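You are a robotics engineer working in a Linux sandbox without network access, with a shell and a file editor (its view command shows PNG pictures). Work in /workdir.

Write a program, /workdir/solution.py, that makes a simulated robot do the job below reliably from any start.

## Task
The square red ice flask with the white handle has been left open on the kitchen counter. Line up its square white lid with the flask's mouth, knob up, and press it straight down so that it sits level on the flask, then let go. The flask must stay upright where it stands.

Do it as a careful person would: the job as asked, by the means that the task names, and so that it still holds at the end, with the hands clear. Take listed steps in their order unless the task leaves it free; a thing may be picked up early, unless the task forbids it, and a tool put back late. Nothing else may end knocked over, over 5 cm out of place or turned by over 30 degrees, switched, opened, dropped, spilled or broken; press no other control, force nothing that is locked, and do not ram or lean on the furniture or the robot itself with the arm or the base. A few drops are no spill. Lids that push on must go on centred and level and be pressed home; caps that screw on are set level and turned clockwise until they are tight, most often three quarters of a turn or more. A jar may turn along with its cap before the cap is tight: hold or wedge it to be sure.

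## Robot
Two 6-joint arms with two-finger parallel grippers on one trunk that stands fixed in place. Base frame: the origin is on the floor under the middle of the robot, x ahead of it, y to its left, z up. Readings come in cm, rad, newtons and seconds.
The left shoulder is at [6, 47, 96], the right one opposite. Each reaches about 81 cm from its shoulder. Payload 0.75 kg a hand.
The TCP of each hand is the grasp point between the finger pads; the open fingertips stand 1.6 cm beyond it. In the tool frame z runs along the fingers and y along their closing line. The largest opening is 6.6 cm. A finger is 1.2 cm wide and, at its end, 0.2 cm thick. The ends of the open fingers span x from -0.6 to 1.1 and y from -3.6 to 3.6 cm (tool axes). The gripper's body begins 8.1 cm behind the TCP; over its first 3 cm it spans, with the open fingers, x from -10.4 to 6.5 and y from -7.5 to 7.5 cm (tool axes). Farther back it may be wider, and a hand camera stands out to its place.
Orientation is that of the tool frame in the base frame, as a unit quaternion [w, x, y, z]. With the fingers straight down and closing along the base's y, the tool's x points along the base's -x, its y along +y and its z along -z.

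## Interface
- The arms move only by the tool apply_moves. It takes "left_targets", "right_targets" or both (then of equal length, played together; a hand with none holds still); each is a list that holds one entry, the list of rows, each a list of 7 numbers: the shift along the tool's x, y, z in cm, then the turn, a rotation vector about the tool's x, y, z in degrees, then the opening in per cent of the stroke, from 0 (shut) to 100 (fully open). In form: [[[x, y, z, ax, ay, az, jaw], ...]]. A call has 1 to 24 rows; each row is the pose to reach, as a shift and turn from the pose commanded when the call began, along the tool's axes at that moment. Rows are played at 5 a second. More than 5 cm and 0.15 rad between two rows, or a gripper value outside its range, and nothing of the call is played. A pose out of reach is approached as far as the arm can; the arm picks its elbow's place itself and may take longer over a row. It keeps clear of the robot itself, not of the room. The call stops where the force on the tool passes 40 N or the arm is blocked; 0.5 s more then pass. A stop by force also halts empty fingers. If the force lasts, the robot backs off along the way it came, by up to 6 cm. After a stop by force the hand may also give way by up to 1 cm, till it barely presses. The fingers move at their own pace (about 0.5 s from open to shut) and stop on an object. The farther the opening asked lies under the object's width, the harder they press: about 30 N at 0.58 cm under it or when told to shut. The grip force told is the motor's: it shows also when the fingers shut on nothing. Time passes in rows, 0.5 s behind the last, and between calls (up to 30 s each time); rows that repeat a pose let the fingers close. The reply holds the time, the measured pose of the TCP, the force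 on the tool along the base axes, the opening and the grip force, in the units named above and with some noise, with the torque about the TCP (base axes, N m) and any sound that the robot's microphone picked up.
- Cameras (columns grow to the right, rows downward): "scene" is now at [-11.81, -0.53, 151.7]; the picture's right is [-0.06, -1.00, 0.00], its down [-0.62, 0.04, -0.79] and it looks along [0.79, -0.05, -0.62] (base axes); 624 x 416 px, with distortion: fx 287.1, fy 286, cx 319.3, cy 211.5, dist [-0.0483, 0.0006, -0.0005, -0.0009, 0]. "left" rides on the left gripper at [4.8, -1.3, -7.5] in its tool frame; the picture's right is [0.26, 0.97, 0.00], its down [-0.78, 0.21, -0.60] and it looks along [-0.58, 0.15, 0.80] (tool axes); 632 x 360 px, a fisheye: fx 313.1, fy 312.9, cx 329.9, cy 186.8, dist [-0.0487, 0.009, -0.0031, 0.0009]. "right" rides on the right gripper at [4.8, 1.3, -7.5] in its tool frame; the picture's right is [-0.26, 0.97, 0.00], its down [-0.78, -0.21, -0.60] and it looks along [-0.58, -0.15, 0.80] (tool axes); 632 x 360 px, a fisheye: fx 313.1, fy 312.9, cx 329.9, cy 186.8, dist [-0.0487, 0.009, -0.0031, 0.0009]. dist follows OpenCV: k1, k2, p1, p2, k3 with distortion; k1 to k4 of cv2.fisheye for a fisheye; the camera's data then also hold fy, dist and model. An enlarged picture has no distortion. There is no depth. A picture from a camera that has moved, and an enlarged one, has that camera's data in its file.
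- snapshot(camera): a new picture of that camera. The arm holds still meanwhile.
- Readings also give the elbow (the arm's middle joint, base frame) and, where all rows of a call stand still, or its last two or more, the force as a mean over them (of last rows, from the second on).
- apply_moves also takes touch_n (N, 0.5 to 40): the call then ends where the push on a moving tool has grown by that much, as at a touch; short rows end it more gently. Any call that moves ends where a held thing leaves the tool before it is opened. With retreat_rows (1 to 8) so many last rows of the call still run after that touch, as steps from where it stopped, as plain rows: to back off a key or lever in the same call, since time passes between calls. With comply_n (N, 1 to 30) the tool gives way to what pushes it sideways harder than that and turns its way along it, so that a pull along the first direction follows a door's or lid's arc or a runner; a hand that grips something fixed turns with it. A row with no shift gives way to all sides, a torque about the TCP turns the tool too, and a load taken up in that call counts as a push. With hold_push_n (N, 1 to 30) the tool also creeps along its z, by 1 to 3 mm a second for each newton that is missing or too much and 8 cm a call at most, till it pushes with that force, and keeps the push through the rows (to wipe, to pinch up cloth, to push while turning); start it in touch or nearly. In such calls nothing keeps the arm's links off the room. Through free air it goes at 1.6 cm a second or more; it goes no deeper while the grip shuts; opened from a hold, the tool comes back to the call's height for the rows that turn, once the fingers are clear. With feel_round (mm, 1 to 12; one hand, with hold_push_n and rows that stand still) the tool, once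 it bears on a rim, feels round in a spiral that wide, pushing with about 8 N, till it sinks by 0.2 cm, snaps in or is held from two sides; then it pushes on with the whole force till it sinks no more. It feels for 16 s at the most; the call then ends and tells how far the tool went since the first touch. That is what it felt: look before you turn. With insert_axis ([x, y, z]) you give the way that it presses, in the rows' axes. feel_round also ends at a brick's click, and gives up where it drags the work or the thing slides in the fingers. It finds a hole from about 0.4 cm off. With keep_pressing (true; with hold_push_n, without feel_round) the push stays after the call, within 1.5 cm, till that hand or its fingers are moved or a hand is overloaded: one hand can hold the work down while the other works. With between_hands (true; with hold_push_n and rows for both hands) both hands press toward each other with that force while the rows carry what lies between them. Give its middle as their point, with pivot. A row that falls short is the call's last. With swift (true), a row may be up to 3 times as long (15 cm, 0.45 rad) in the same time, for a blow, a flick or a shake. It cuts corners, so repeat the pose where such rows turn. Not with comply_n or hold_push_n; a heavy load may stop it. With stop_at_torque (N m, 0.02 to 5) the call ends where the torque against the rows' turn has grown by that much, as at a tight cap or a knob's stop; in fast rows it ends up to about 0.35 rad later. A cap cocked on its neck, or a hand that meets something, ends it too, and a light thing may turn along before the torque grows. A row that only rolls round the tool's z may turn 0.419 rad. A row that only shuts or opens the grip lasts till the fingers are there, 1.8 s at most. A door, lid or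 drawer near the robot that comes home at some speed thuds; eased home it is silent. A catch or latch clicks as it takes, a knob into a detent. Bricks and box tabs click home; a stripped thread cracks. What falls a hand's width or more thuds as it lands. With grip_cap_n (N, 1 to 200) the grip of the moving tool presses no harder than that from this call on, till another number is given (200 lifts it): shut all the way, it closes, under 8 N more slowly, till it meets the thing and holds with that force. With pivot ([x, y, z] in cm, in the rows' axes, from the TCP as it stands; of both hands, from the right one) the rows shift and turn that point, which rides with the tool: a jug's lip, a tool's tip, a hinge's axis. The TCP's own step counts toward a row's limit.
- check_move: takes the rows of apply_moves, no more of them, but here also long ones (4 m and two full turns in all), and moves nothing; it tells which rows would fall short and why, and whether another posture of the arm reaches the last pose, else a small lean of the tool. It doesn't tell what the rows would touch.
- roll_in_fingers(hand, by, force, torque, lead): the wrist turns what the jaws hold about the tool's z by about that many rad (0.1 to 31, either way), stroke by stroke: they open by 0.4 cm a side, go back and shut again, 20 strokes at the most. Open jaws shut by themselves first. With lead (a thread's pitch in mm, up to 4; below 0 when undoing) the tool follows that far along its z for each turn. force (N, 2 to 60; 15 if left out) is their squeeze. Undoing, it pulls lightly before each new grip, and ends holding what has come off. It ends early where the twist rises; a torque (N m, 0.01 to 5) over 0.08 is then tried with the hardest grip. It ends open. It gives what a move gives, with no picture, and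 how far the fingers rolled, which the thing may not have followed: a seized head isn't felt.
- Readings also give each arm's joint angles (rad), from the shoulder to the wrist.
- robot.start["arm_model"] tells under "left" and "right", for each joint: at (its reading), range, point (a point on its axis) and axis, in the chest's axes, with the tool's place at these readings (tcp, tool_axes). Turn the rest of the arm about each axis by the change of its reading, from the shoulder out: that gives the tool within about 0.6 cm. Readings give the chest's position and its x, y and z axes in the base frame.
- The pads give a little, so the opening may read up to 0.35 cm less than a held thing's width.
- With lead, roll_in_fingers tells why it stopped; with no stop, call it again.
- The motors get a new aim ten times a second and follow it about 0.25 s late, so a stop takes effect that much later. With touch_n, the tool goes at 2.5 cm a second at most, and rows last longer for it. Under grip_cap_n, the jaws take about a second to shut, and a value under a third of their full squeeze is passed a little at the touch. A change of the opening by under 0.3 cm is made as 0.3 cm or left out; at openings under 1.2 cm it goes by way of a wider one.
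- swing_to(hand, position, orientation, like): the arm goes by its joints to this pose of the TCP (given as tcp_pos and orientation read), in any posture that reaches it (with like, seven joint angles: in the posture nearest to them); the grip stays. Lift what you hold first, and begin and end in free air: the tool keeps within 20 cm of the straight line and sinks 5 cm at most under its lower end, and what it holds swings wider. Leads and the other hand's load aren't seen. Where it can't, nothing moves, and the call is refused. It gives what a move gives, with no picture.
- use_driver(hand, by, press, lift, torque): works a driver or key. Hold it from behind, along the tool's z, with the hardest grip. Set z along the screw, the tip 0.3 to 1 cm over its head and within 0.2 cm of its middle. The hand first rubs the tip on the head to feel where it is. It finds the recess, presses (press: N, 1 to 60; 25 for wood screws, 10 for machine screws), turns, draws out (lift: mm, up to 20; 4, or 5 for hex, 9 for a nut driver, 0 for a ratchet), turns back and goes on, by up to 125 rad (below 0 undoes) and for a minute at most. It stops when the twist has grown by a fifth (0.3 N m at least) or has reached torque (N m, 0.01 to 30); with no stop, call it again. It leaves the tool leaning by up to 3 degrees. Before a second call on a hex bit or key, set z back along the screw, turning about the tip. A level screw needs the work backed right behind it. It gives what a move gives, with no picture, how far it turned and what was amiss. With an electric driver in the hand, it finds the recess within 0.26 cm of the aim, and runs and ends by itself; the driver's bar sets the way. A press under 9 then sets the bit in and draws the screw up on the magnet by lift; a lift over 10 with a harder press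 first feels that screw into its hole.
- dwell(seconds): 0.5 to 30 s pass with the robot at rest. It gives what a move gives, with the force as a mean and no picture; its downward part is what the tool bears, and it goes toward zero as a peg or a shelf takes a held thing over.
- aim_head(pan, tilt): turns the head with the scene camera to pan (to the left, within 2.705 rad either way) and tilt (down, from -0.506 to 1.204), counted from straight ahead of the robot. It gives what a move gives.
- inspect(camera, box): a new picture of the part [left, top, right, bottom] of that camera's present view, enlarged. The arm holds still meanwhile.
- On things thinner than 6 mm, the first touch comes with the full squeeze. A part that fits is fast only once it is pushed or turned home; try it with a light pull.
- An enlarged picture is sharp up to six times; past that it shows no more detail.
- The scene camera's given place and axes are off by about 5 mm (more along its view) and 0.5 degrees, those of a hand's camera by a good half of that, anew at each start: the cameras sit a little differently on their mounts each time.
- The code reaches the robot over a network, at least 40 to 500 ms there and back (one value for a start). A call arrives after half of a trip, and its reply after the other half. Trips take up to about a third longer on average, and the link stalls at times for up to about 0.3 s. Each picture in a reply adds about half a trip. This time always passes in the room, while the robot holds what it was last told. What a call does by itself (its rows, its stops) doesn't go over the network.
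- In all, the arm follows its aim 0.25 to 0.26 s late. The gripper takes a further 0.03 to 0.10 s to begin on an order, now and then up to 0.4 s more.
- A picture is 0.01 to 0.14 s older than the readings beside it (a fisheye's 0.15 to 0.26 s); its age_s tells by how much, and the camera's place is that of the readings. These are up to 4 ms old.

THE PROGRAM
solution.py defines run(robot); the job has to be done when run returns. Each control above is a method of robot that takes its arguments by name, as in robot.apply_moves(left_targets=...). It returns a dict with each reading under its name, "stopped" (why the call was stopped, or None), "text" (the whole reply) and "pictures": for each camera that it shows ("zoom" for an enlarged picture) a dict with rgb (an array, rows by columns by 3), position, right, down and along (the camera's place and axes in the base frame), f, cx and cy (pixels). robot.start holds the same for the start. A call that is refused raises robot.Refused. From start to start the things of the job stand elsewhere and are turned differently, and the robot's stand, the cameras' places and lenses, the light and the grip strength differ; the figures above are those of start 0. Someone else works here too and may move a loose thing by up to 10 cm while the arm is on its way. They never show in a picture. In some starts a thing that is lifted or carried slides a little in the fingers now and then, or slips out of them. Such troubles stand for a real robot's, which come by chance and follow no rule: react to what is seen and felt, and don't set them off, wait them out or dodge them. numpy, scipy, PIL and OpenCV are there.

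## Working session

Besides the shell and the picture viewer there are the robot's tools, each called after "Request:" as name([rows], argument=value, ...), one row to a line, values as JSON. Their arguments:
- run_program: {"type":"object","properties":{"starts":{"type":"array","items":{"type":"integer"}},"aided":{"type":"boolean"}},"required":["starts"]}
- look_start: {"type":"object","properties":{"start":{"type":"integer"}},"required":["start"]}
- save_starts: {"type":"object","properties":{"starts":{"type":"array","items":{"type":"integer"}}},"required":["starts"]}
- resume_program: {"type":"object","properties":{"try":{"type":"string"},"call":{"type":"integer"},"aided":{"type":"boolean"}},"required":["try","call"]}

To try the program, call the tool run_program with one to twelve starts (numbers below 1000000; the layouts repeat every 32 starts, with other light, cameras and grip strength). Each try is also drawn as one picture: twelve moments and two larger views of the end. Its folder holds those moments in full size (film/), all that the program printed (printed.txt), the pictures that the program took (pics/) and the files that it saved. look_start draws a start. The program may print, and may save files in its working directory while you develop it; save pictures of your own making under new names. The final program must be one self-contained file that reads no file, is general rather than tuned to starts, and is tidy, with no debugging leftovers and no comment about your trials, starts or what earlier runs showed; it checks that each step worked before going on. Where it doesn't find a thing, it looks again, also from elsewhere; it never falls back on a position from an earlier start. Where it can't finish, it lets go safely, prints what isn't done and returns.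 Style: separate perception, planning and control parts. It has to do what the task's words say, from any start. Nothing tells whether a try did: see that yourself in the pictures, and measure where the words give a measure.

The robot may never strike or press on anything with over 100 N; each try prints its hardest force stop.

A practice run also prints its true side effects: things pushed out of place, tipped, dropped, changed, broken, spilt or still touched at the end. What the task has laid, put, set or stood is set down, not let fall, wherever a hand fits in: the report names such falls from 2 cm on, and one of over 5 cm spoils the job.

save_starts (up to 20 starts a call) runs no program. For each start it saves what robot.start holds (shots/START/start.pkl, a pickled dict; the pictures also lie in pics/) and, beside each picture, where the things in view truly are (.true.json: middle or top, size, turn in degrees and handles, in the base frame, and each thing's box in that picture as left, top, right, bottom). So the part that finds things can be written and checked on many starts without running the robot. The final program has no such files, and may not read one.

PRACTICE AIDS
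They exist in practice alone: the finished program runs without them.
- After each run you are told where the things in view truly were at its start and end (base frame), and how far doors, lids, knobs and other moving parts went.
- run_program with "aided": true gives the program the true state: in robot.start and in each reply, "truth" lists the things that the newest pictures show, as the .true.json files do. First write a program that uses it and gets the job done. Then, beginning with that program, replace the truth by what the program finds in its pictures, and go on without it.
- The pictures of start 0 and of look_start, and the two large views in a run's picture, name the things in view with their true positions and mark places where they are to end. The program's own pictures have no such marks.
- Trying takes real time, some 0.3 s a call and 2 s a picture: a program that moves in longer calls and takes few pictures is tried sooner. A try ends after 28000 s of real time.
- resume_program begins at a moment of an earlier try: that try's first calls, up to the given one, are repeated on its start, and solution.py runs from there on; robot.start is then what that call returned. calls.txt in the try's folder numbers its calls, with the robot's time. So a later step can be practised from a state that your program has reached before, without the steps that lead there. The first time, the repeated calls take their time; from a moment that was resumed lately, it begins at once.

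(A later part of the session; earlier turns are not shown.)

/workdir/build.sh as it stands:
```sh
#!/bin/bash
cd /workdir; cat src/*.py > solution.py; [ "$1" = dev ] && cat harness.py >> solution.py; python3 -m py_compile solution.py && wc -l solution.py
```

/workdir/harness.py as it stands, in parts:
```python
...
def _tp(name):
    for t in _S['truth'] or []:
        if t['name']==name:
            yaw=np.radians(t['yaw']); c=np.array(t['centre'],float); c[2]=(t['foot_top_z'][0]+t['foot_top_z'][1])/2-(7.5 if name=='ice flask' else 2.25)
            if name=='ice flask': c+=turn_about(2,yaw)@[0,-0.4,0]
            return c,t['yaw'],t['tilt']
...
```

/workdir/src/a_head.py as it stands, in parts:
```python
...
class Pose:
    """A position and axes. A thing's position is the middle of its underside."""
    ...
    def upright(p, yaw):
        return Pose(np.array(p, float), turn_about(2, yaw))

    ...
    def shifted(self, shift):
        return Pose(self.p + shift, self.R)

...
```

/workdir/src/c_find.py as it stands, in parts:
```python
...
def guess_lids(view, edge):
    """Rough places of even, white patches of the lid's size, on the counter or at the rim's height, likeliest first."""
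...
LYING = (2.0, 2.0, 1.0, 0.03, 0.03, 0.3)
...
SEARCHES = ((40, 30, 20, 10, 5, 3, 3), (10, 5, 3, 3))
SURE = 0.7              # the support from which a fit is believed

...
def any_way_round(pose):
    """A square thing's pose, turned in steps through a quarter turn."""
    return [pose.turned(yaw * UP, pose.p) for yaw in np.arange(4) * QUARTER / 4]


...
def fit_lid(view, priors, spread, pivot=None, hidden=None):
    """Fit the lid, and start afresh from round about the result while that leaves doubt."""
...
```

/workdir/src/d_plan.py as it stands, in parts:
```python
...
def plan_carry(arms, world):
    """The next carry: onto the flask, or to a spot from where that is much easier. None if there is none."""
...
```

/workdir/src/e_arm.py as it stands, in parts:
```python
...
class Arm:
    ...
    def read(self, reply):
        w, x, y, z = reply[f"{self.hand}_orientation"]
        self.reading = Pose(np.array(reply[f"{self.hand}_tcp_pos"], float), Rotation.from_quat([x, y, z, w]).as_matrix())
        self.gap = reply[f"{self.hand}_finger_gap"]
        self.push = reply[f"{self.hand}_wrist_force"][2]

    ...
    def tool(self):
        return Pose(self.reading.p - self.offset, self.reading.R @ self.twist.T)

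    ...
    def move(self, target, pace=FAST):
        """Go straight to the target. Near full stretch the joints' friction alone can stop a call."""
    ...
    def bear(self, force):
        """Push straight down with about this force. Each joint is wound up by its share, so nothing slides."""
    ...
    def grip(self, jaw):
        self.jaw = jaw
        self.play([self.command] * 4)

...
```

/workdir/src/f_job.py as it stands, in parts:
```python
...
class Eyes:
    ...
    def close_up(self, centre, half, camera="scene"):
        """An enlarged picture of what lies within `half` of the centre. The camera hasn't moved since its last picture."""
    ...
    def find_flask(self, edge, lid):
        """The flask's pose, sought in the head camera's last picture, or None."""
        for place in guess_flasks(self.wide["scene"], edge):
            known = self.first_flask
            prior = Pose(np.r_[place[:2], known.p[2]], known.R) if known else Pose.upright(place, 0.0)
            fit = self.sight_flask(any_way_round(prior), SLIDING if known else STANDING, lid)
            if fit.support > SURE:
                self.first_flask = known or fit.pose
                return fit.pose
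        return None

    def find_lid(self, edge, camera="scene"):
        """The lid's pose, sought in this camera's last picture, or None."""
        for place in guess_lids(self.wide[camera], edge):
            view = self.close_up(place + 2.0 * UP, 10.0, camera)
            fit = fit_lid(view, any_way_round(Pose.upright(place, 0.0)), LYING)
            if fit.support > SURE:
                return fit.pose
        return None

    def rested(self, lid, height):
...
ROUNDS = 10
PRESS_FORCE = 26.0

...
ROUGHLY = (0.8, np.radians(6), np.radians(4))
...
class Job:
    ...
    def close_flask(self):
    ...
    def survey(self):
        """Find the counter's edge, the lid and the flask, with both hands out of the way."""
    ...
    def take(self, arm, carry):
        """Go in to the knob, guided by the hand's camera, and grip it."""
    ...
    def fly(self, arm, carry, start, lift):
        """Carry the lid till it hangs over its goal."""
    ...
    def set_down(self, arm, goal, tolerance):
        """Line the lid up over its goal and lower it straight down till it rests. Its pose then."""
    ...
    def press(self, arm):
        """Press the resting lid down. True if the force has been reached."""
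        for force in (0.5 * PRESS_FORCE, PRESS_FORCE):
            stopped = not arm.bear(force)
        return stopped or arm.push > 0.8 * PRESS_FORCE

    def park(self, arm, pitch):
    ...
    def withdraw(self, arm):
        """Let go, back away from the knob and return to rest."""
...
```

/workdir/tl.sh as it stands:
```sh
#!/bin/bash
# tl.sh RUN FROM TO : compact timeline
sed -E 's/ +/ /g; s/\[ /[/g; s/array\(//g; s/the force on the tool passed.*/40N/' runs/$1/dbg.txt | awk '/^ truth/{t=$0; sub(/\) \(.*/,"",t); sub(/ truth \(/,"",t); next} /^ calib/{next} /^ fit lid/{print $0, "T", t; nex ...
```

```bash
cd /workdir && python3 - <<'E'
def sub(p,*pairs):
    s=open(p).read()
    for a,b in pairs:
        assert s.count(a)==1,(p,a,s.count(a)); s=s.replace(a,b)
    open(p,'w').write(s)
sub('src/c_find.py',("SURE = 0.7              # the support from which a fit is believed","""# The support from which a fit is believed. White things behind the lid take some of it.
LIKELY, SURE = 0.55, 0.7"""))
sub('src/f_job.py',
("""        for place in guess_lids(self.wide[camera], edge):
            view = self.close_up(place + 2.0 * UP, 10.0, camera)
            fit = fit_lid(view, any_way_round(Pose.upright(place, 0.0)), LYING)
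            if fit.support > SURE:
                return fit.pose
        return None
""","""        best, support = None, LIKELY
        for place in guess_lids(self.wide[camera], edge):
            view = self.close_up(place + 2.0 * UP, 10.0, camera)
            fit = fit_lid(view, any_way_round(Pose.upright(place, 0.0)), LYING)
            if fit.support > support:
                best, support = fit.pose, fit.support
            if support > SURE:
                break
        return best
"""),
("""        if fit.support > SURE:
            lid = fit.pose if""","""        if fit.support > LIKELY:
            lid = fit.pose if"""),
("PRESS_FORCE = 26.0","PRESS_FORCE = 30.0      # as read, which takes in some 6 N of the joints' friction"),
("""        for force in (0.5 * PRESS_FORCE, PRESS_FORCE):
            stopped = not arm.bear(force)
        return stopped or arm.push > 0.8 * PRESS_FORCE
""","""        force = 0.4 * PRESS_FORCE
        for _ in range(5):
            if not arm.bear(force) or arm.push > PRESS_FORCE - 2.0:
                return True
            force += min(PRESS_FORCE - arm.push, 8.0)
        return False
"""))
E
./build.sh dev; cat >> solution.py <<'E'
def peek(job):
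    job.eyes.robot.snapshot(camera='scene'); return _tp('ice flask lid')[0].copy()
def _run(robot):
    job=Job(robot); job.close_flask(); out=open('exp.txt','w')
    for k in range(8):
        carry=plan_carry({h:a.model for h,a in job.arms.items()},job.world); arm=job.arms[carry.hand]
        try:
            job.take(arm,carry)
            job.fly(arm,carry,job.world.lid.p,LIFT); job.set_down(arm,carry.goal,ROUGHLY)
        except Setback as e:
            job.withdraw(arm); job.survey(); continue
        ps=[peek(job)]; ok=job.press(arm); push=arm.push; ps.append(peek(job))
        arm.bear((-4,-10)[k%2]); ps.append(peek(job))
        if k%4>=2:
            arm.grip(52.0); ps.append(peek(job)); arm.move(arm.tool.shifted(1.8*UP),SLOW); ps.append(peek(job))
        arm.grip(OPEN); ps.append(peek(job)); job.withdraw(arm); ps.append(peek(job)); job.survey()
        out.write('S%d push %.0f '%(k%4,push)+' '.join('%.1f/%.1f'%(np.linalg.norm((b-a)[:2]),(b-a)[2]) for a,b in zip(ps,ps[1:]))+' total %.2f\n'%np.linalg.norm((ps[-1]-ps[0])[:2])); out.flush()
E
```

```text
1234 solution.py
```

Request:
run_program(starts=[0,6,14,20], aided=true)

```text
start 0: the program ran to its end; ended at 791 s after 460 calls; force stops 1, the hardest at 40 N; side effects: none; picture: runs/015_start0/film.png
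truly, at the start (base frame, cm): ice flask lid middle [62.1, 13.5, 87.2], turned 151.0 degrees; ice flask middle [66.3, -14.8, 92.5], turned -13.0 degrees
truly, at the end (base frame, cm): ice flask lid middle [66.3, -14.9, 102.3], turned 167.0 degrees; ice flask middle [66.3, -14.8, 92.5], turned -13.0 degrees
truly, parts that move: rice dispenser lever slides from 0 (shut) to 30 (open) mm: -0 at the start, -0 to -0 on the way, -0 at the end; chopstick drawer slides from 0 (shut) to 360 (open) mm: 0 at the start, 0 to 0 on the way, 0 at the end; spoon drawer slides from 0 (shut) to 360 (open) mm: 0 at the start, 0 to 0 on the way, 0 at the end; unlock button slides from 0 (shut) to 3 (open) mm: -0 at the start, -0 to -0 on the way, -0 at the end; dispense button slides from 0 (shut) to 3 (open) mm: -0 at the start, -0 to -0 on the way, -0 at the end; reboil button slides from 0 (shut) to 3 (open) mm: -0 at the start, -0 to -0 on the way, -0 at the end; blender dial turns from 0 (shut) to 120 (open) degrees: 0 at the start, 0 to 0 on the way, 0 at the end; blender paddle turns from 0 (shut) to 360 (open) degrees: 0 at the start, 0 to 0 on the way, 0 at the end
Starting afresh: the lid isn't where it was.

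start 6: the program crashed; ended at 807 s after 461 calls; force stops 0; side effects: none; picture: runs/015_start6/film.png
truly, at the start (base frame, cm): ice flask lid middle [55.9, 0.7, 87.2], turned 79.0 degrees; ice flask middle [58.6, -21.9, 92.5], turned 43.0 degrees
truly, at the end (base frame, cm): ice flask lid middle [59.8, -22.3, 102.3], turned 43.0 degrees; ice flask middle [58.8, -21.8, 92.5], turned 43.0 degrees; peanut bowl middle [67.0, -72.0, 87.6], turned 0.0 degrees
truly, parts that move: spoon drawer slides from 0 (shut) to 360 (open) mm: 0 at the start, 0 to 0 on the way, 0 at the end; rice dispenser lever slides from 0 (shut) to 30 (open) mm: -0 at the start, -0 to -0 on the way, -0 at the end; chopstick drawer slides from 0 (shut) to 360 (open) mm: 0 at the start, 0 to 0 on the way, 0 at the end; blender dial turns from 0 (shut) to 120 (open) degrees: 0 at the start, 0 to 0 on the way, 0 at the end; reboil button slides from 0 (shut) to 3 (open) mm: -0 at the start, -0 to -0 on the way, -0 at the end
Starting afresh: the lid isn't where it was.
Traceback (most recent call last):
  File "solution.py", line 1232, in run
    try: _run(_Proxy(robot))
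         ~~~~^^^^^^^^^^^^^^^
  File "solution.py", line 1238, in _run
    job=Job(robot); job.close_flask(); out=open('exp.txt','w')
                    ~~~~~~~~~~~~~~~^^
  File "solution.py", line 998, in close_flask
    raise Unfinished("the lid doesn't sit squarely on the flask")
<run_path>.Unfinished: the lid doesn't sit squarely on the flask

start 14: the program ran to its end; ended at 592 s after 394 calls; force stops 0; side effects: none; picture: runs/015_start14/film.png
truly, at the start (base frame, cm): ice flask lid middle [61.0, 16.2, 87.2], turned 119.0 degrees; ice flask middle [57.3, -7.0, 92.5], turned -158.0 degrees
truly, at the end (base frame, cm): ice flask lid middle [57.3, -6.1, 102.3], turned 113.0 degrees; ice flask middle [57.3, -6.9, 92.5], turned -158.0 degrees; peanut bowl middle [67.0, -57.0, 87.6], turned 0.0 degrees
truly, parts that move: rice dispenser lever slides from 0 (shut) to 30 (open) mm: -0 at the start, -0 to -0 on the way, -0 at the end; unlock button slides from 0 (shut) to 3 (open) mm: -0 at the start, -0 to -0 on the way, -0 at the end; chopstick drawer slides from 0 (shut) to 360 (open) mm: 0 at the start, 0 to 0 on the way, 0 at the end; spoon drawer slides from 0 (shut) to 360 (open) mm: 0 at the start, 0 to 0 on the way, 0 at the end; dispense button slides from 0 (shut) to 3 (open) mm: -0 at the start, -0 to -0 on the way, -0 at the end; reboil button slides from 0 (shut) to 3 (open) mm: -0 at the start, -0 to -0 on the way, -0 at the end; blender dial turns from 0 (shut) to 120 (open) degrees: 0 at the start, 0 to 0 on the way, 0 at the end

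start 20: the program ran to its end; ended at 410 s after 370 calls; force stops 0; side effects: none; picture: runs/015_start20/film.png
truly, at the start (base frame, cm): ice flask lid middle [58.2, 2.7, 87.2], turned 25.0 degrees; ice flask middle [64.6, -20.8, 92.5], turned 96.0 degrees
truly, at the end (base frame, cm): ice flask lid middle [65.3, -20.9, 102.3], turned 6.0 degrees; ice flask middle [64.5, -20.7, 92.5], turned 96.0 degrees
truly, parts that move: rice dispenser lever slides from 0 (shut) to 30 (open) mm: -0 at the start, -0 to -0 on the way, -0 at the end; chopstick drawer slides from 0 (shut) to 360 (open) mm: 0 at the start, 0 to 0 on the way, 0 at the end; spoon drawer slides from 0 (shut) to 360 (open) mm: 0 at the start, 0 to 0 on the way, 0 at the end; unlock button slides from 0 (shut) to 3 (open) mm: -0 at the start, -0 to -0 on the way, -0 at the end; dispense button slides from 0 (shut) to 3 (open) mm: -0 at the start, -0 to -0 on the way, -0 at the end; reboil button slides from 0 (shut) to 3 (open) mm: -0 at the start, -0 to -0 on the way, -0 at the end; blender dial turns from 0 (shut) to 120 (open) degrees: 0 at the start, 0 to 0 on the way, 0 at the end
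```

```bash
cd /workdir && for s in 0 14 20; do echo == $s; sort runs/015_start$s/exp.txt; done; python3 rep.py 015 | cut -c1-420; ./tl.sh 015_start6 1 400 | grep -B22 -m2 "^SURVEY.*misfit \[[01]\."
```

```text
== 0
S0 push 0 0.1/0.0 0.0/0.0 0.2/0.0 0.0/0.0 total 0.22
S0 push 32 0.1/0.0 0.1/0.1 0.0/-0.1 0.0/0.0 total 0.14
S1 push 29 0.1/0.0 0.1/0.5 0.1/-0.5 0.0/0.0 total 0.32
S1 push 32 0.1/0.0 0.2/0.7 0.1/-0.7 0.0/0.0 total 0.32
S2 push 29 0.0/0.0 0.1/0.0 0.1/0.0 0.0/0.0 0.0/0.0 0.0/0.0 total 0.14
S2 push 34 0.0/0.0 0.1/0.0 0.0/0.0 0.0/0.0 0.0/0.0 0.0/0.0 total 0.14
S3 push 29 0.0/0.0 0.3/0.8 0.1/-0.8 0.0/0.0 0.0/0.0 0.0/0.0 total 0.36
S3 push 30 0.1/0.0 0.1/0.5 0.1/-0.5 0.0/0.0 0.0/0.0 0.0/0.0 total 0.28
== 14
S0 push 30 0.1/0.0 0.0/0.0 0.0/-0.0 0.0/0.0 total 0.14
S1 push 33 0.1/0.0 0.1/0.0 0.0/-0.0 0.0/0.0 total 0.22
S1 push 34 0.1/0.0 0.2/0.5 0.1/-0.5 0.0/0.0 total 0.42
S2 push 30 0.0/0.0 0.1/0.0 0.0/0.0 0.0/0.0 0.0/0.0 0.0/0.0 total 0.14
S2 push 31 0.0/0.0 0.1/0.0 0.1/0.0 0.0/0.0 0.0/0.0 0.0/0.0 total 0.20
S3 push 32 0.0/0.0 0.1/0.3 0.0/-0.3 0.0/0.0 0.0/0.0 0.0/0.0 total 0.14
S3 push 35 0.1/0.0 0.1/0.2 0.1/-0.2 0.0/0.0 0.0/0.0 0.0/0.0 total 0.28
== 20
S0 push 30 0.0/0.0 0.1/0.0 0.2/0.0 0.0/0.0 total 0.28
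S0 push 32 0.0/0.0 0.0/0.0 0.3/0.0 0.0/0.0 total 0.28
S1 push 31 0.0/0.0 0.1/0.1 0.1/-0.1 0.0/0.0 total 0.20
S1 push 32 0.0/0.0 0.1/0.2 0.0/-0.2 0.0/0.0 total 0.14
S2 push 29 0.0/0.0 0.1/0.0 0.1/-0.0 0.1/0.0 0.0/0.0 0.0/0.0 total 0.10
S2 push 32 0.1/0.0 0.0/0.0 0.1/0.0 0.0/0.0 0.0/0.0 0.0/0.0 total 0.10
S3 push 29 0.0/0.0 0.1/0.2 0.1/-0.2 0.0/0.0 0.0/0.0 0.0/0.0 total 0.20
S3 push 33 0.1/0.0 0.2/0.1 0.0/-0.1 0.0/0.0 0.0/0.0 0.0/0.0 total 0.14
015_start0 true 0.30 0 t0 flaskmove 0.0 seen [' [0.28 0.3  0.44]'] | sup hand 0.40 held 0.60 lying 0.21 flask 0.90 | ['left -57 40c', 'left -42 35c', 'right 29 28C', 'right 26 31C', 'right 25 31C', 'right 26 31C', 'right 26 31C', 'right 26 31C', 'right 26 31C', 'right 26 31C', 'right 26 31C'] press ['28.2', '23.3', '0.3!', '29.0', '29.3', '28.0', '31.6', '25.2', '32.1', '34.3', '29.7'] stops 1 [" the lid isn't where 
015_start14 true 0.45 1 t0 flaskmove 0.1 seen [' [0.33 0.43 0.32]'] | sup hand 0.84 held 0.86 lying 0.93 flask 0.97 | ['left -55 25R', 'right 59 35C', 'right 21 35C', 'right 57 35C', 'right 17 35C', 'right 57 35C', 'right 21 35C', 'right 57 35C', 'right 57 35C', 'right 21 35C'] press ['26.1', '26.8', '38.7', '32.6', '25.8', '31.5', '26.1', '26.5', '34.5', '31.4', '34.6'] stops 1 [] t 590.5 calls 394
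015_start20 true 0.47 0 t0 flaskmove 0.1 seen [' [0.54 0.03 0.2 ]'] | sup hand 0.93 held 0.93 lying 0.88 flask 0.95 | ['right 37 35C', 'right 38 35C', 'right 37 35C', 'right 38 35C', 'right 38 35C', 'right 38 35C', 'right 38 35C', 'right 38 35C', 'right 38 35C'] press ['26.3', '29.6', '29.5', '31.1', '31.5', '28.9', '25.7', '32.4', '31.7', '28.6', '32.9'] stops 0 [] t 409.1 calls 370
015_start6 true 0.76 0 t0 flaskmove 0.2 seen [' [0.92 0.76 1.01]'] | sup hand 0.31 held 0.62 lying 0.75 flask 0.96 | ['right 26 31C', 'right 8 28C', 'right 60 35C', 'right 59 35C', 'right 59 35C', 'right 59 35C', 'right 59 35C', 'right 59 35C', 'right 58 35C', 'right 59 35C'] press ['24.4', '30.4', '22.8', '34.3', '23.3', '28.1', '24.0', '29.0', '24.0', '30.9', '25.3', '32.6', '19.5', '37.2', '27.4', '28.6', '27.6', 
 fit lid pic 39 sup 1.00 vis 5 [58.68 -21.84 100.13] yaw -48.5 tilt 0.5 d [-0.1 -0.03 -0.05] T [59.4, -22.5, 100. ]), 41.0, 0
 move #41 t88 r p[59.19 -21.91 104.66] wr 55.1 F[-0.6, -1.6, -9.1] gap 2.65 miss [0.01 0.11 -0.76] [-0. 1.1 0.1]
 fit lid pic 41 sup 1.00 vis 5 [59.32 -21.91 100.34] yaw -48.9 tilt 0.5 d [-0. 0.04 -0.01] T [59.4, -22.4, 100.9]), 41.0, 1
 move #43 t90 r p[58.32 -21.91 105.23] wr 54.4 F[22.0, 19.2, 1.6] gap 2.65 miss [-0.08 -0.23 0.01] [0.2 0.4 -0.4]
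 move #44 t91 r p[58.34 -21.66 104.95] wr 54.3 F[-11.5, -11.1, -1.5] gap 2.65 miss [-0.06 0.02 -0.27] [-0.1 0.2 -0.1]
 fit lid pic 44 sup 1.00 vis 6 [58.47 -21.65 100.62] yaw -47.4 tilt 0.3 d [-0.04 0.06 -0.02] T [58.6, -22.1, 101.1]), 43.0, 1
 fit flask pic 45 sup 0.96 vis 42 [58.58 -21.67 84.61] yaw 42.5 tilt 0.2 d [-0. 0.01 -0. ]
 move #47 t94 r p[58.48 -21.6 104.29] wr 54.1 F[2.8, 4.3, 5.8] gap 2.65 miss [0.08 0.08 0.17] [-0.3 -0.1 0.1]
 bear 4.0 #48 t96 r p[58.45 -21.62 103.94] wr 54.0 F[-8.3, -7.2, 2.9] gap 2.65 True
 bear 4.0 #49 t99 r p[58.44 -21.62 103.9 ] wr 54.1 F[-0.4, 0.9, 9.0] gap 2.65 True
 fit lid pic 49 sup 1.00 vis 6 [58.58 -21.72 99.57] yaw -48.0 tilt 0.4 d [-0.03 -0.05 -0.01] T [58.7, -22.2, 100. ]), 42.0, 0
 bear 12.0 #51 t102 r p[58.36 -21.64 103.94] wr 54.0 F[-5.6, -4.7, 15.0] gap 2.65 True
 bear 20.0 #52 t104 r p[58.37 -21.64 103.96] wr 54.0 F[2.0, 2.9, 24.4] gap 2.65 True
 bear 25.6 #53 t106 r p[58.36 -21.62 103.98] wr 53.9 F[2.9, 5.8, 30.4] gap 2.65 True
 bear -4.0 #54 t108 r p[58.37 -21.56 103.9 ] wr 53.8 F[-0.2, 1.1, 2.1] gap 2.65 True
 grip 100.0 #55 t110 r p[58.43 -21.62 103.93] wr 53.8 F[5.6, 6.9, 4.1] gap 6.55
 move #56 t112 r p[56.76 -20.63 105.56] wr 54.0 F[1.1, -1.2, -8.9] gap 6.55 miss [0.08 0.02 -0.57] [-0.4 0.7 0.1]
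 move #57 t114 r p[52.21 -18.24 110.02] wr 57.3 F[-18.9, -20.6, -11.1] gap 6.55 miss [-0.13 0.02 0.02] [0. -0.3 -0.2]
 move #58 t116 r p[47.11 -15.25 112. ] wr 57.5 F[0.2, -0.8, -9.6] gap 6.55 miss [0.02 0.11 -0. ] [0.1 0.5 0.7]
 move #59 t120 r p[37.63 -49.52 112.62] wr 40.7 F[8.1, 0.1, 0.6] gap 6.55 miss [-0.37 -0.16 0.62] [-0.7 -1.5 -0.5]
 fit lid pic 61 sup 0.84 vis 53 [58.89 -21.11 99.66] yaw 42.1 tilt 0.2 d [1.49 0.89 -0.34] T [59.2, -21.6, 100. ]), 43.0, 0
 fit flask pic 62 sup 0.97 vis 49 [58.61 -21.62 84.61] yaw 42.4 tilt 0.1 d [2.71 -1.32 -0. ]
SURVEY edge 49.4 flask [58.61 -21.62 84.61] yaw 42.4 tilt 0.1 lid [58.96 -21.13 99.61] yaw 42.1 tilt 0.2 misfit [0.64 0.32 0.21]
--
 fit lid pic 80 sup 0.76 vis 40 [58.72 -21.75 100.6 ] yaw 42.2 tilt 0.3 d [0.1 -0.09 -0.09] T [59.2 , -22.3 , 100.85]), 42.0, 0
 fit flask pic 81 sup 0.97 vis 50 [58.6 -21.63 84.61] yaw 42.4 tilt 0.1 d [-0.01 -0. -0. ]
 move #83 t160 r p[58.54 -21.87 104.26] wr 51.0 F[5.9, 0.6, 6.8] gap 2.65 miss [0.02 -0.05 0.01] [-0.1 -0. -0.1]
 bear 4.0 #84 t162 r p[58.55 -21.87 104.24] wr 51.0 F[3.0, -1.1, 11.1] gap 2.65 True
 fit lid pic 84 sup 0.77 vis 40 [58.62 -21.72 99.78] yaw 42.2 tilt 0.1 d [-0.02 -0.02 -0.02] T [59.1, -22.3, 100. ]), 42.0, 0
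 move #86 t165 r p[58.71 -22.04 104.97] wr 51.5 F[-1.5, -0.7, -10.4] gap 2.65 miss [-0.06 -0.07 -0.58] [-0.6 0.4 -0. ]
 fit lid pic 86 sup 0.76 vis 40 [58.54 -21.76 100.82] yaw 42.4 tilt 0.4 d [-0.23 0.15 0.3 ] T [59. , -22.3 , 101.05]), 43.0, 0
 fit flask pic 87 sup 0.97 vis 50 [58.6 -21.63 84.61] yaw 42.4 tilt 0.1 d [-0.01 -0. -0. ]
 move #89 t169 r p[58.44 -21.81 104.35] wr 51.1 F[5.5, 0.8, 7.9] gap 2.65 miss [-0.08 0.02 0.1 ] [-0.1 0.1 0.4]
 bear 4.0 #90 t171 r p[58.48 -21.77 104.33] wr 51.0 F[3.8, 1.0, 10.9] gap 2.65 True
 fit lid pic 90 sup 0.78 vis 40 [58.58 -21.65 99.79] yaw 42.6 tilt 0.1 d [0. -0.06 -0.11] T [59.1, -22.2, 100. ]), 43.0, 0
 bear 12.0 #92 t175 r p[58.75 -21.9 104.07] wr 51.0 F[5.6, 1.3, 19.4] gap 2.65 True
 bear 20.0 #93 t177 r p[58.75 -21.89 104.08] wr 50.9 F[-4.0, -1.1, 22.8] gap 2.65 True
 bear 27.2 #94 t179 r p[58.75 -21.9 104.09] wr 50.9 F[6.6, -0.5, 34.3] gap 2.65 True
 bear -4.0 #95 t182 r p[58.73 -21.85 104.03] wr 50.8 F[4.5, 1.5, 3.5] gap 2.65 True
 grip 100.0 #96 t184 r p[58.71 -21.84 104.06] wr 50.8 F[-7.8, -1.0, -2.8] gap 6.55
 move #97 t185 r p[57.79 -23.52 106.19] wr 50.4 F[21.0, 5.7, 0.8] gap 6.55 miss [0.04 0.07 -0.07] [0.2 -0.2 -0.1]
 move #98 t187 r p[55.2 -28.03 109.9 ] wr 52.5 F[-0.2, 0.5, -10.0] gap 6.55 miss [-0.17 -0.09 -0.21] [-0.2 0.2 -0.1]
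 move #99 t189 r p[52.5 -33.25 112.17] wr 51.2 F[20.2, 2.0, 6.3] gap 6.55 miss [0.02 -0.04 0.06] [-0.3 0.6 -0. ]
 move #100 t193 r p[37.75 -49.16 112.32] wr 40.1 F[12.5, -0.7, 6.7] gap 6.55 miss [-0.25 0.2 0.32] [-0.2 -1.2 0.3]
 fit lid pic 102 sup 0.82 vis 53 [58.76 -21.7 99.77] yaw 42.7 tilt 0.1 d [1.36 0.3 -0.23] T [59.2, -22.3, 100. ]), 43.0, 0
 fit flask pic 103 sup 0.97 vis 48 [58.61 -21.62 84.61] yaw 42.4 tilt 0.2 d [2.72 -1.32 0. ]
SURVEY edge 49.4 flask [58.61 -21.62 84.61] yaw 42.4 tilt 0.2 lid [58.98 -21.77 99.61] yaw 42.7 tilt 0.1 misfit [0.39 0.3 0.1 ]
```

```bash
cd /workdir && ls -la . src runs && cat build.sh
```

```text
.:
total 208
drwxr-xr-x  9 agent agent  4096 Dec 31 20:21 .
drwxr-xr-x 22 root  root   4096 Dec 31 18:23 ..
drwxr-xr-x  2 agent agent  4096 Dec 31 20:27 __pycache__
-rw-r--r--  1 agent agent  7847 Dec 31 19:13 base.py
-rwxr-xr-x  1 agent agent   157 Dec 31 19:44 build.sh
-rw-r--r--  1 agent agent  1004 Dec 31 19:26 cal.py
-rw-r--r--  1 agent agent   980 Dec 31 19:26 cal2.py
-rw-r--r--  1 agent agent   870 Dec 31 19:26 dev.py
-rw-r--r--  1 agent agent  1563 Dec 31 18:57 e1.py
-rw-r--r--  1 agent agent  1396 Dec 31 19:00 e2.py
-rw-r--r--  1 agent agent   602 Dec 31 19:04 e3.py
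-rw-r--r--  1 agent agent  1452 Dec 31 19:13 e4.py
-rw-r--r--  1 agent agent   633 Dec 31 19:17 e5.py
-rw-r--r--  1 agent agent   786 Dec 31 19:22 e6.py
-rw-r--r--  1 agent agent  4057 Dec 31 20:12 harness.py
-rw-r--r--  1 agent agent  1268 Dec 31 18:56 mont.py
drwxr-xr-x  2 agent agent  4096 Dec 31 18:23 pics
-rw-r--r--  1 agent agent  1756 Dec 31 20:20 rep.py
-rw-r--r--  1 agent agent   881 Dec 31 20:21 replay.py
drwxr-xr-x 43 agent agent  4096 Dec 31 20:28 runs
-rw-r--r--  1 agent agent   396 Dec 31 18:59 sh.py
drwxr-xr-x 34 agent agent  4096 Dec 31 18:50 shots
-rw-r--r--  1 agent agent 57388 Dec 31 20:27 solution.py
drwxr-xr-x  2 agent agent  4096 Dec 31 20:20 src
drwxr-xr-x  3 agent agent  4096 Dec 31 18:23 start0
-rw-r--r--  1 agent agent  1593 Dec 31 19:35 t1.py
-rw-r--r--  1 agent agent  1357 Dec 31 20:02 t2.py
-rw-r--r--  1 agent agent   657 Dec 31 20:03 t3.py
-rw-r--r--  1 agent agent  1014 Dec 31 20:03 t4.py
-rw-r--r--  1 agent agent  1097 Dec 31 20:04 t5.py
-rw-r--r--  1 agent agent  1101 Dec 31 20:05 t6.py
-rw-r--r--  1 agent agent   602 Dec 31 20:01 tclut.py
-rwxr-xr-x  1 agent agent   315 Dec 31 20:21 tl.sh
-rw-r--r--  1 agent agent  1395 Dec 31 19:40 tplan.py
-rw-r--r--  1 agent agent  1229 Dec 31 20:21 vf.py
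drwxr-xr-x  2 agent agent  4096 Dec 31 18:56 view

runs:
total 172
drwxr-xr-x 43 agent agent 4096 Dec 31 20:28 .
drwxr-xr-x  9 agent agent 4096 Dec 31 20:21 ..
drwxr-xr-x  4 agent agent 4096 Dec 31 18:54 003_start0
drwxr-xr-x  4 agent agent 4096 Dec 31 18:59 004_start6
drwxr-xr-x  4 agent agent 4096 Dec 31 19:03 005_start6
drwxr-xr-x  4 agent agent 4096 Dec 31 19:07 006_start7
drwxr-xr-x  4 agent agent 4096 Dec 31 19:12 007_start6
drwxr-xr-x  4 agent agent 4096 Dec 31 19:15 008_start6
drwxr-xr-x  4 agent agent 4096 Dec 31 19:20 009_start0
drwxr-xr-x  4 agent agent 4096 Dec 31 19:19 009_start1
drwxr-xr-x  4 agent agent 4096 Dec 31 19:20 009_start10
drwxr-xr-x  4 agent agent 4096 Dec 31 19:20 009_start13
drwxr-xr-x  4 agent agent 4096 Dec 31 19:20 009_start7
drwxr-xr-x  4 agent agent 4096 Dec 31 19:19 009_start8
drwxr-xr-x  4 agent agent 4096 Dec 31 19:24 010_start1
drwxr-xr-x  4 agent agent 4096 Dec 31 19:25 010_start12
drwxr-xr-x  4 agent agent 4096 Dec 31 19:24 010_start22
drwxr-xr-x  4 agent agent 4096 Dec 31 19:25 010_start3
drwxr-xr-x  4 agent agent 4096 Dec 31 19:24 010_start4
drwxr-xr-x  4 agent agent 4096 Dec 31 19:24 010_start5
drwxr-xr-x  4 agent agent 4096 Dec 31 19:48 011_start1
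drwxr-xr-x  4 agent agent 4096 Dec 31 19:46 011_start6
drwxr-xr-x  4 agent agent 4096 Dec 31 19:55 012_start0
drwxr-xr-x  4 agent agent 4096 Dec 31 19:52 012_start11
drwxr-xr-x  4 agent agent 4096 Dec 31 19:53 012_start20
drwxr-xr-x  4 agent agent 4096 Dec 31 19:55 012_start3
drwxr-xr-x  4 agent agent 4096 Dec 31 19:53 012_start8
drwxr-xr-x  4 agent agent 4096 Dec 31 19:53 012_start9
drwxr-xr-x  4 agent agent 4096 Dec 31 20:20 013_start0
drwxr-xr-x  4 agent agent 4096 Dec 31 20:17 013_start12
drwxr-xr-x  4 agent agent 4096 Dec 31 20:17 013_start14
drwxr-xr-x  4 agent agent 4096 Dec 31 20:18 013_start17
drwxr-xr-x  4 agent agent 4096 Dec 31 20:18 013_start2
drwxr-xr-x  4 agent agent 4096 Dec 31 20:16 013_start20
drwxr-xr-x  4 agent agent 4096 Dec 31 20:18 013_start22
drwxr-xr-x  4 agent agent 4096 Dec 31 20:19 013_start3
drwxr-xr-x  4 agent agent 4096 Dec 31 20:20 013_start31
drwxr-xr-x  4 agent agent 4096 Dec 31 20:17 013_start8
drwxr-xr-x  4 agent agent 4096 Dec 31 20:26 014_start0
drwxr-xr-x  4 agent agent 4096 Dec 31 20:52 015_start0
drwxr-xr-x  4 agent agent 4096 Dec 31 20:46 015_start14
drwxr-xr-x  4 agent agent 4096 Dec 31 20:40 015_start20
drwxr-xr-x  4 agent agent 4096 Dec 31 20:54 015_start6

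src:
total 64
drwxr-xr-x 2 agent agent  4096 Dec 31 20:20 .
drwxr-xr-x 9 agent agent  4096 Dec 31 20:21 ..
-rw-r--r-- 1 agent agent  7876 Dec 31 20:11 a_head.py
-rw-r--r-- 1 agent agent  7891 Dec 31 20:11 b_see.py
-rw-r--r-- 1 agent agent  5331 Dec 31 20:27 c_find.py
-rw-r--r-- 1 agent agent 11090 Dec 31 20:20 d_plan.py
-rw-r--r-- 1 agent agent  8028 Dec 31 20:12 e_arm.py
-rw-r--r-- 1 agent agent 12034 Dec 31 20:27 f_job.py
#!/bin/bash
cd /workdir; cat src/*.py > solution.py; [ "$1" = dev ] && cat harness.py >> solution.py; python3 -m py_compile solution.py && wc -l solution.py
```

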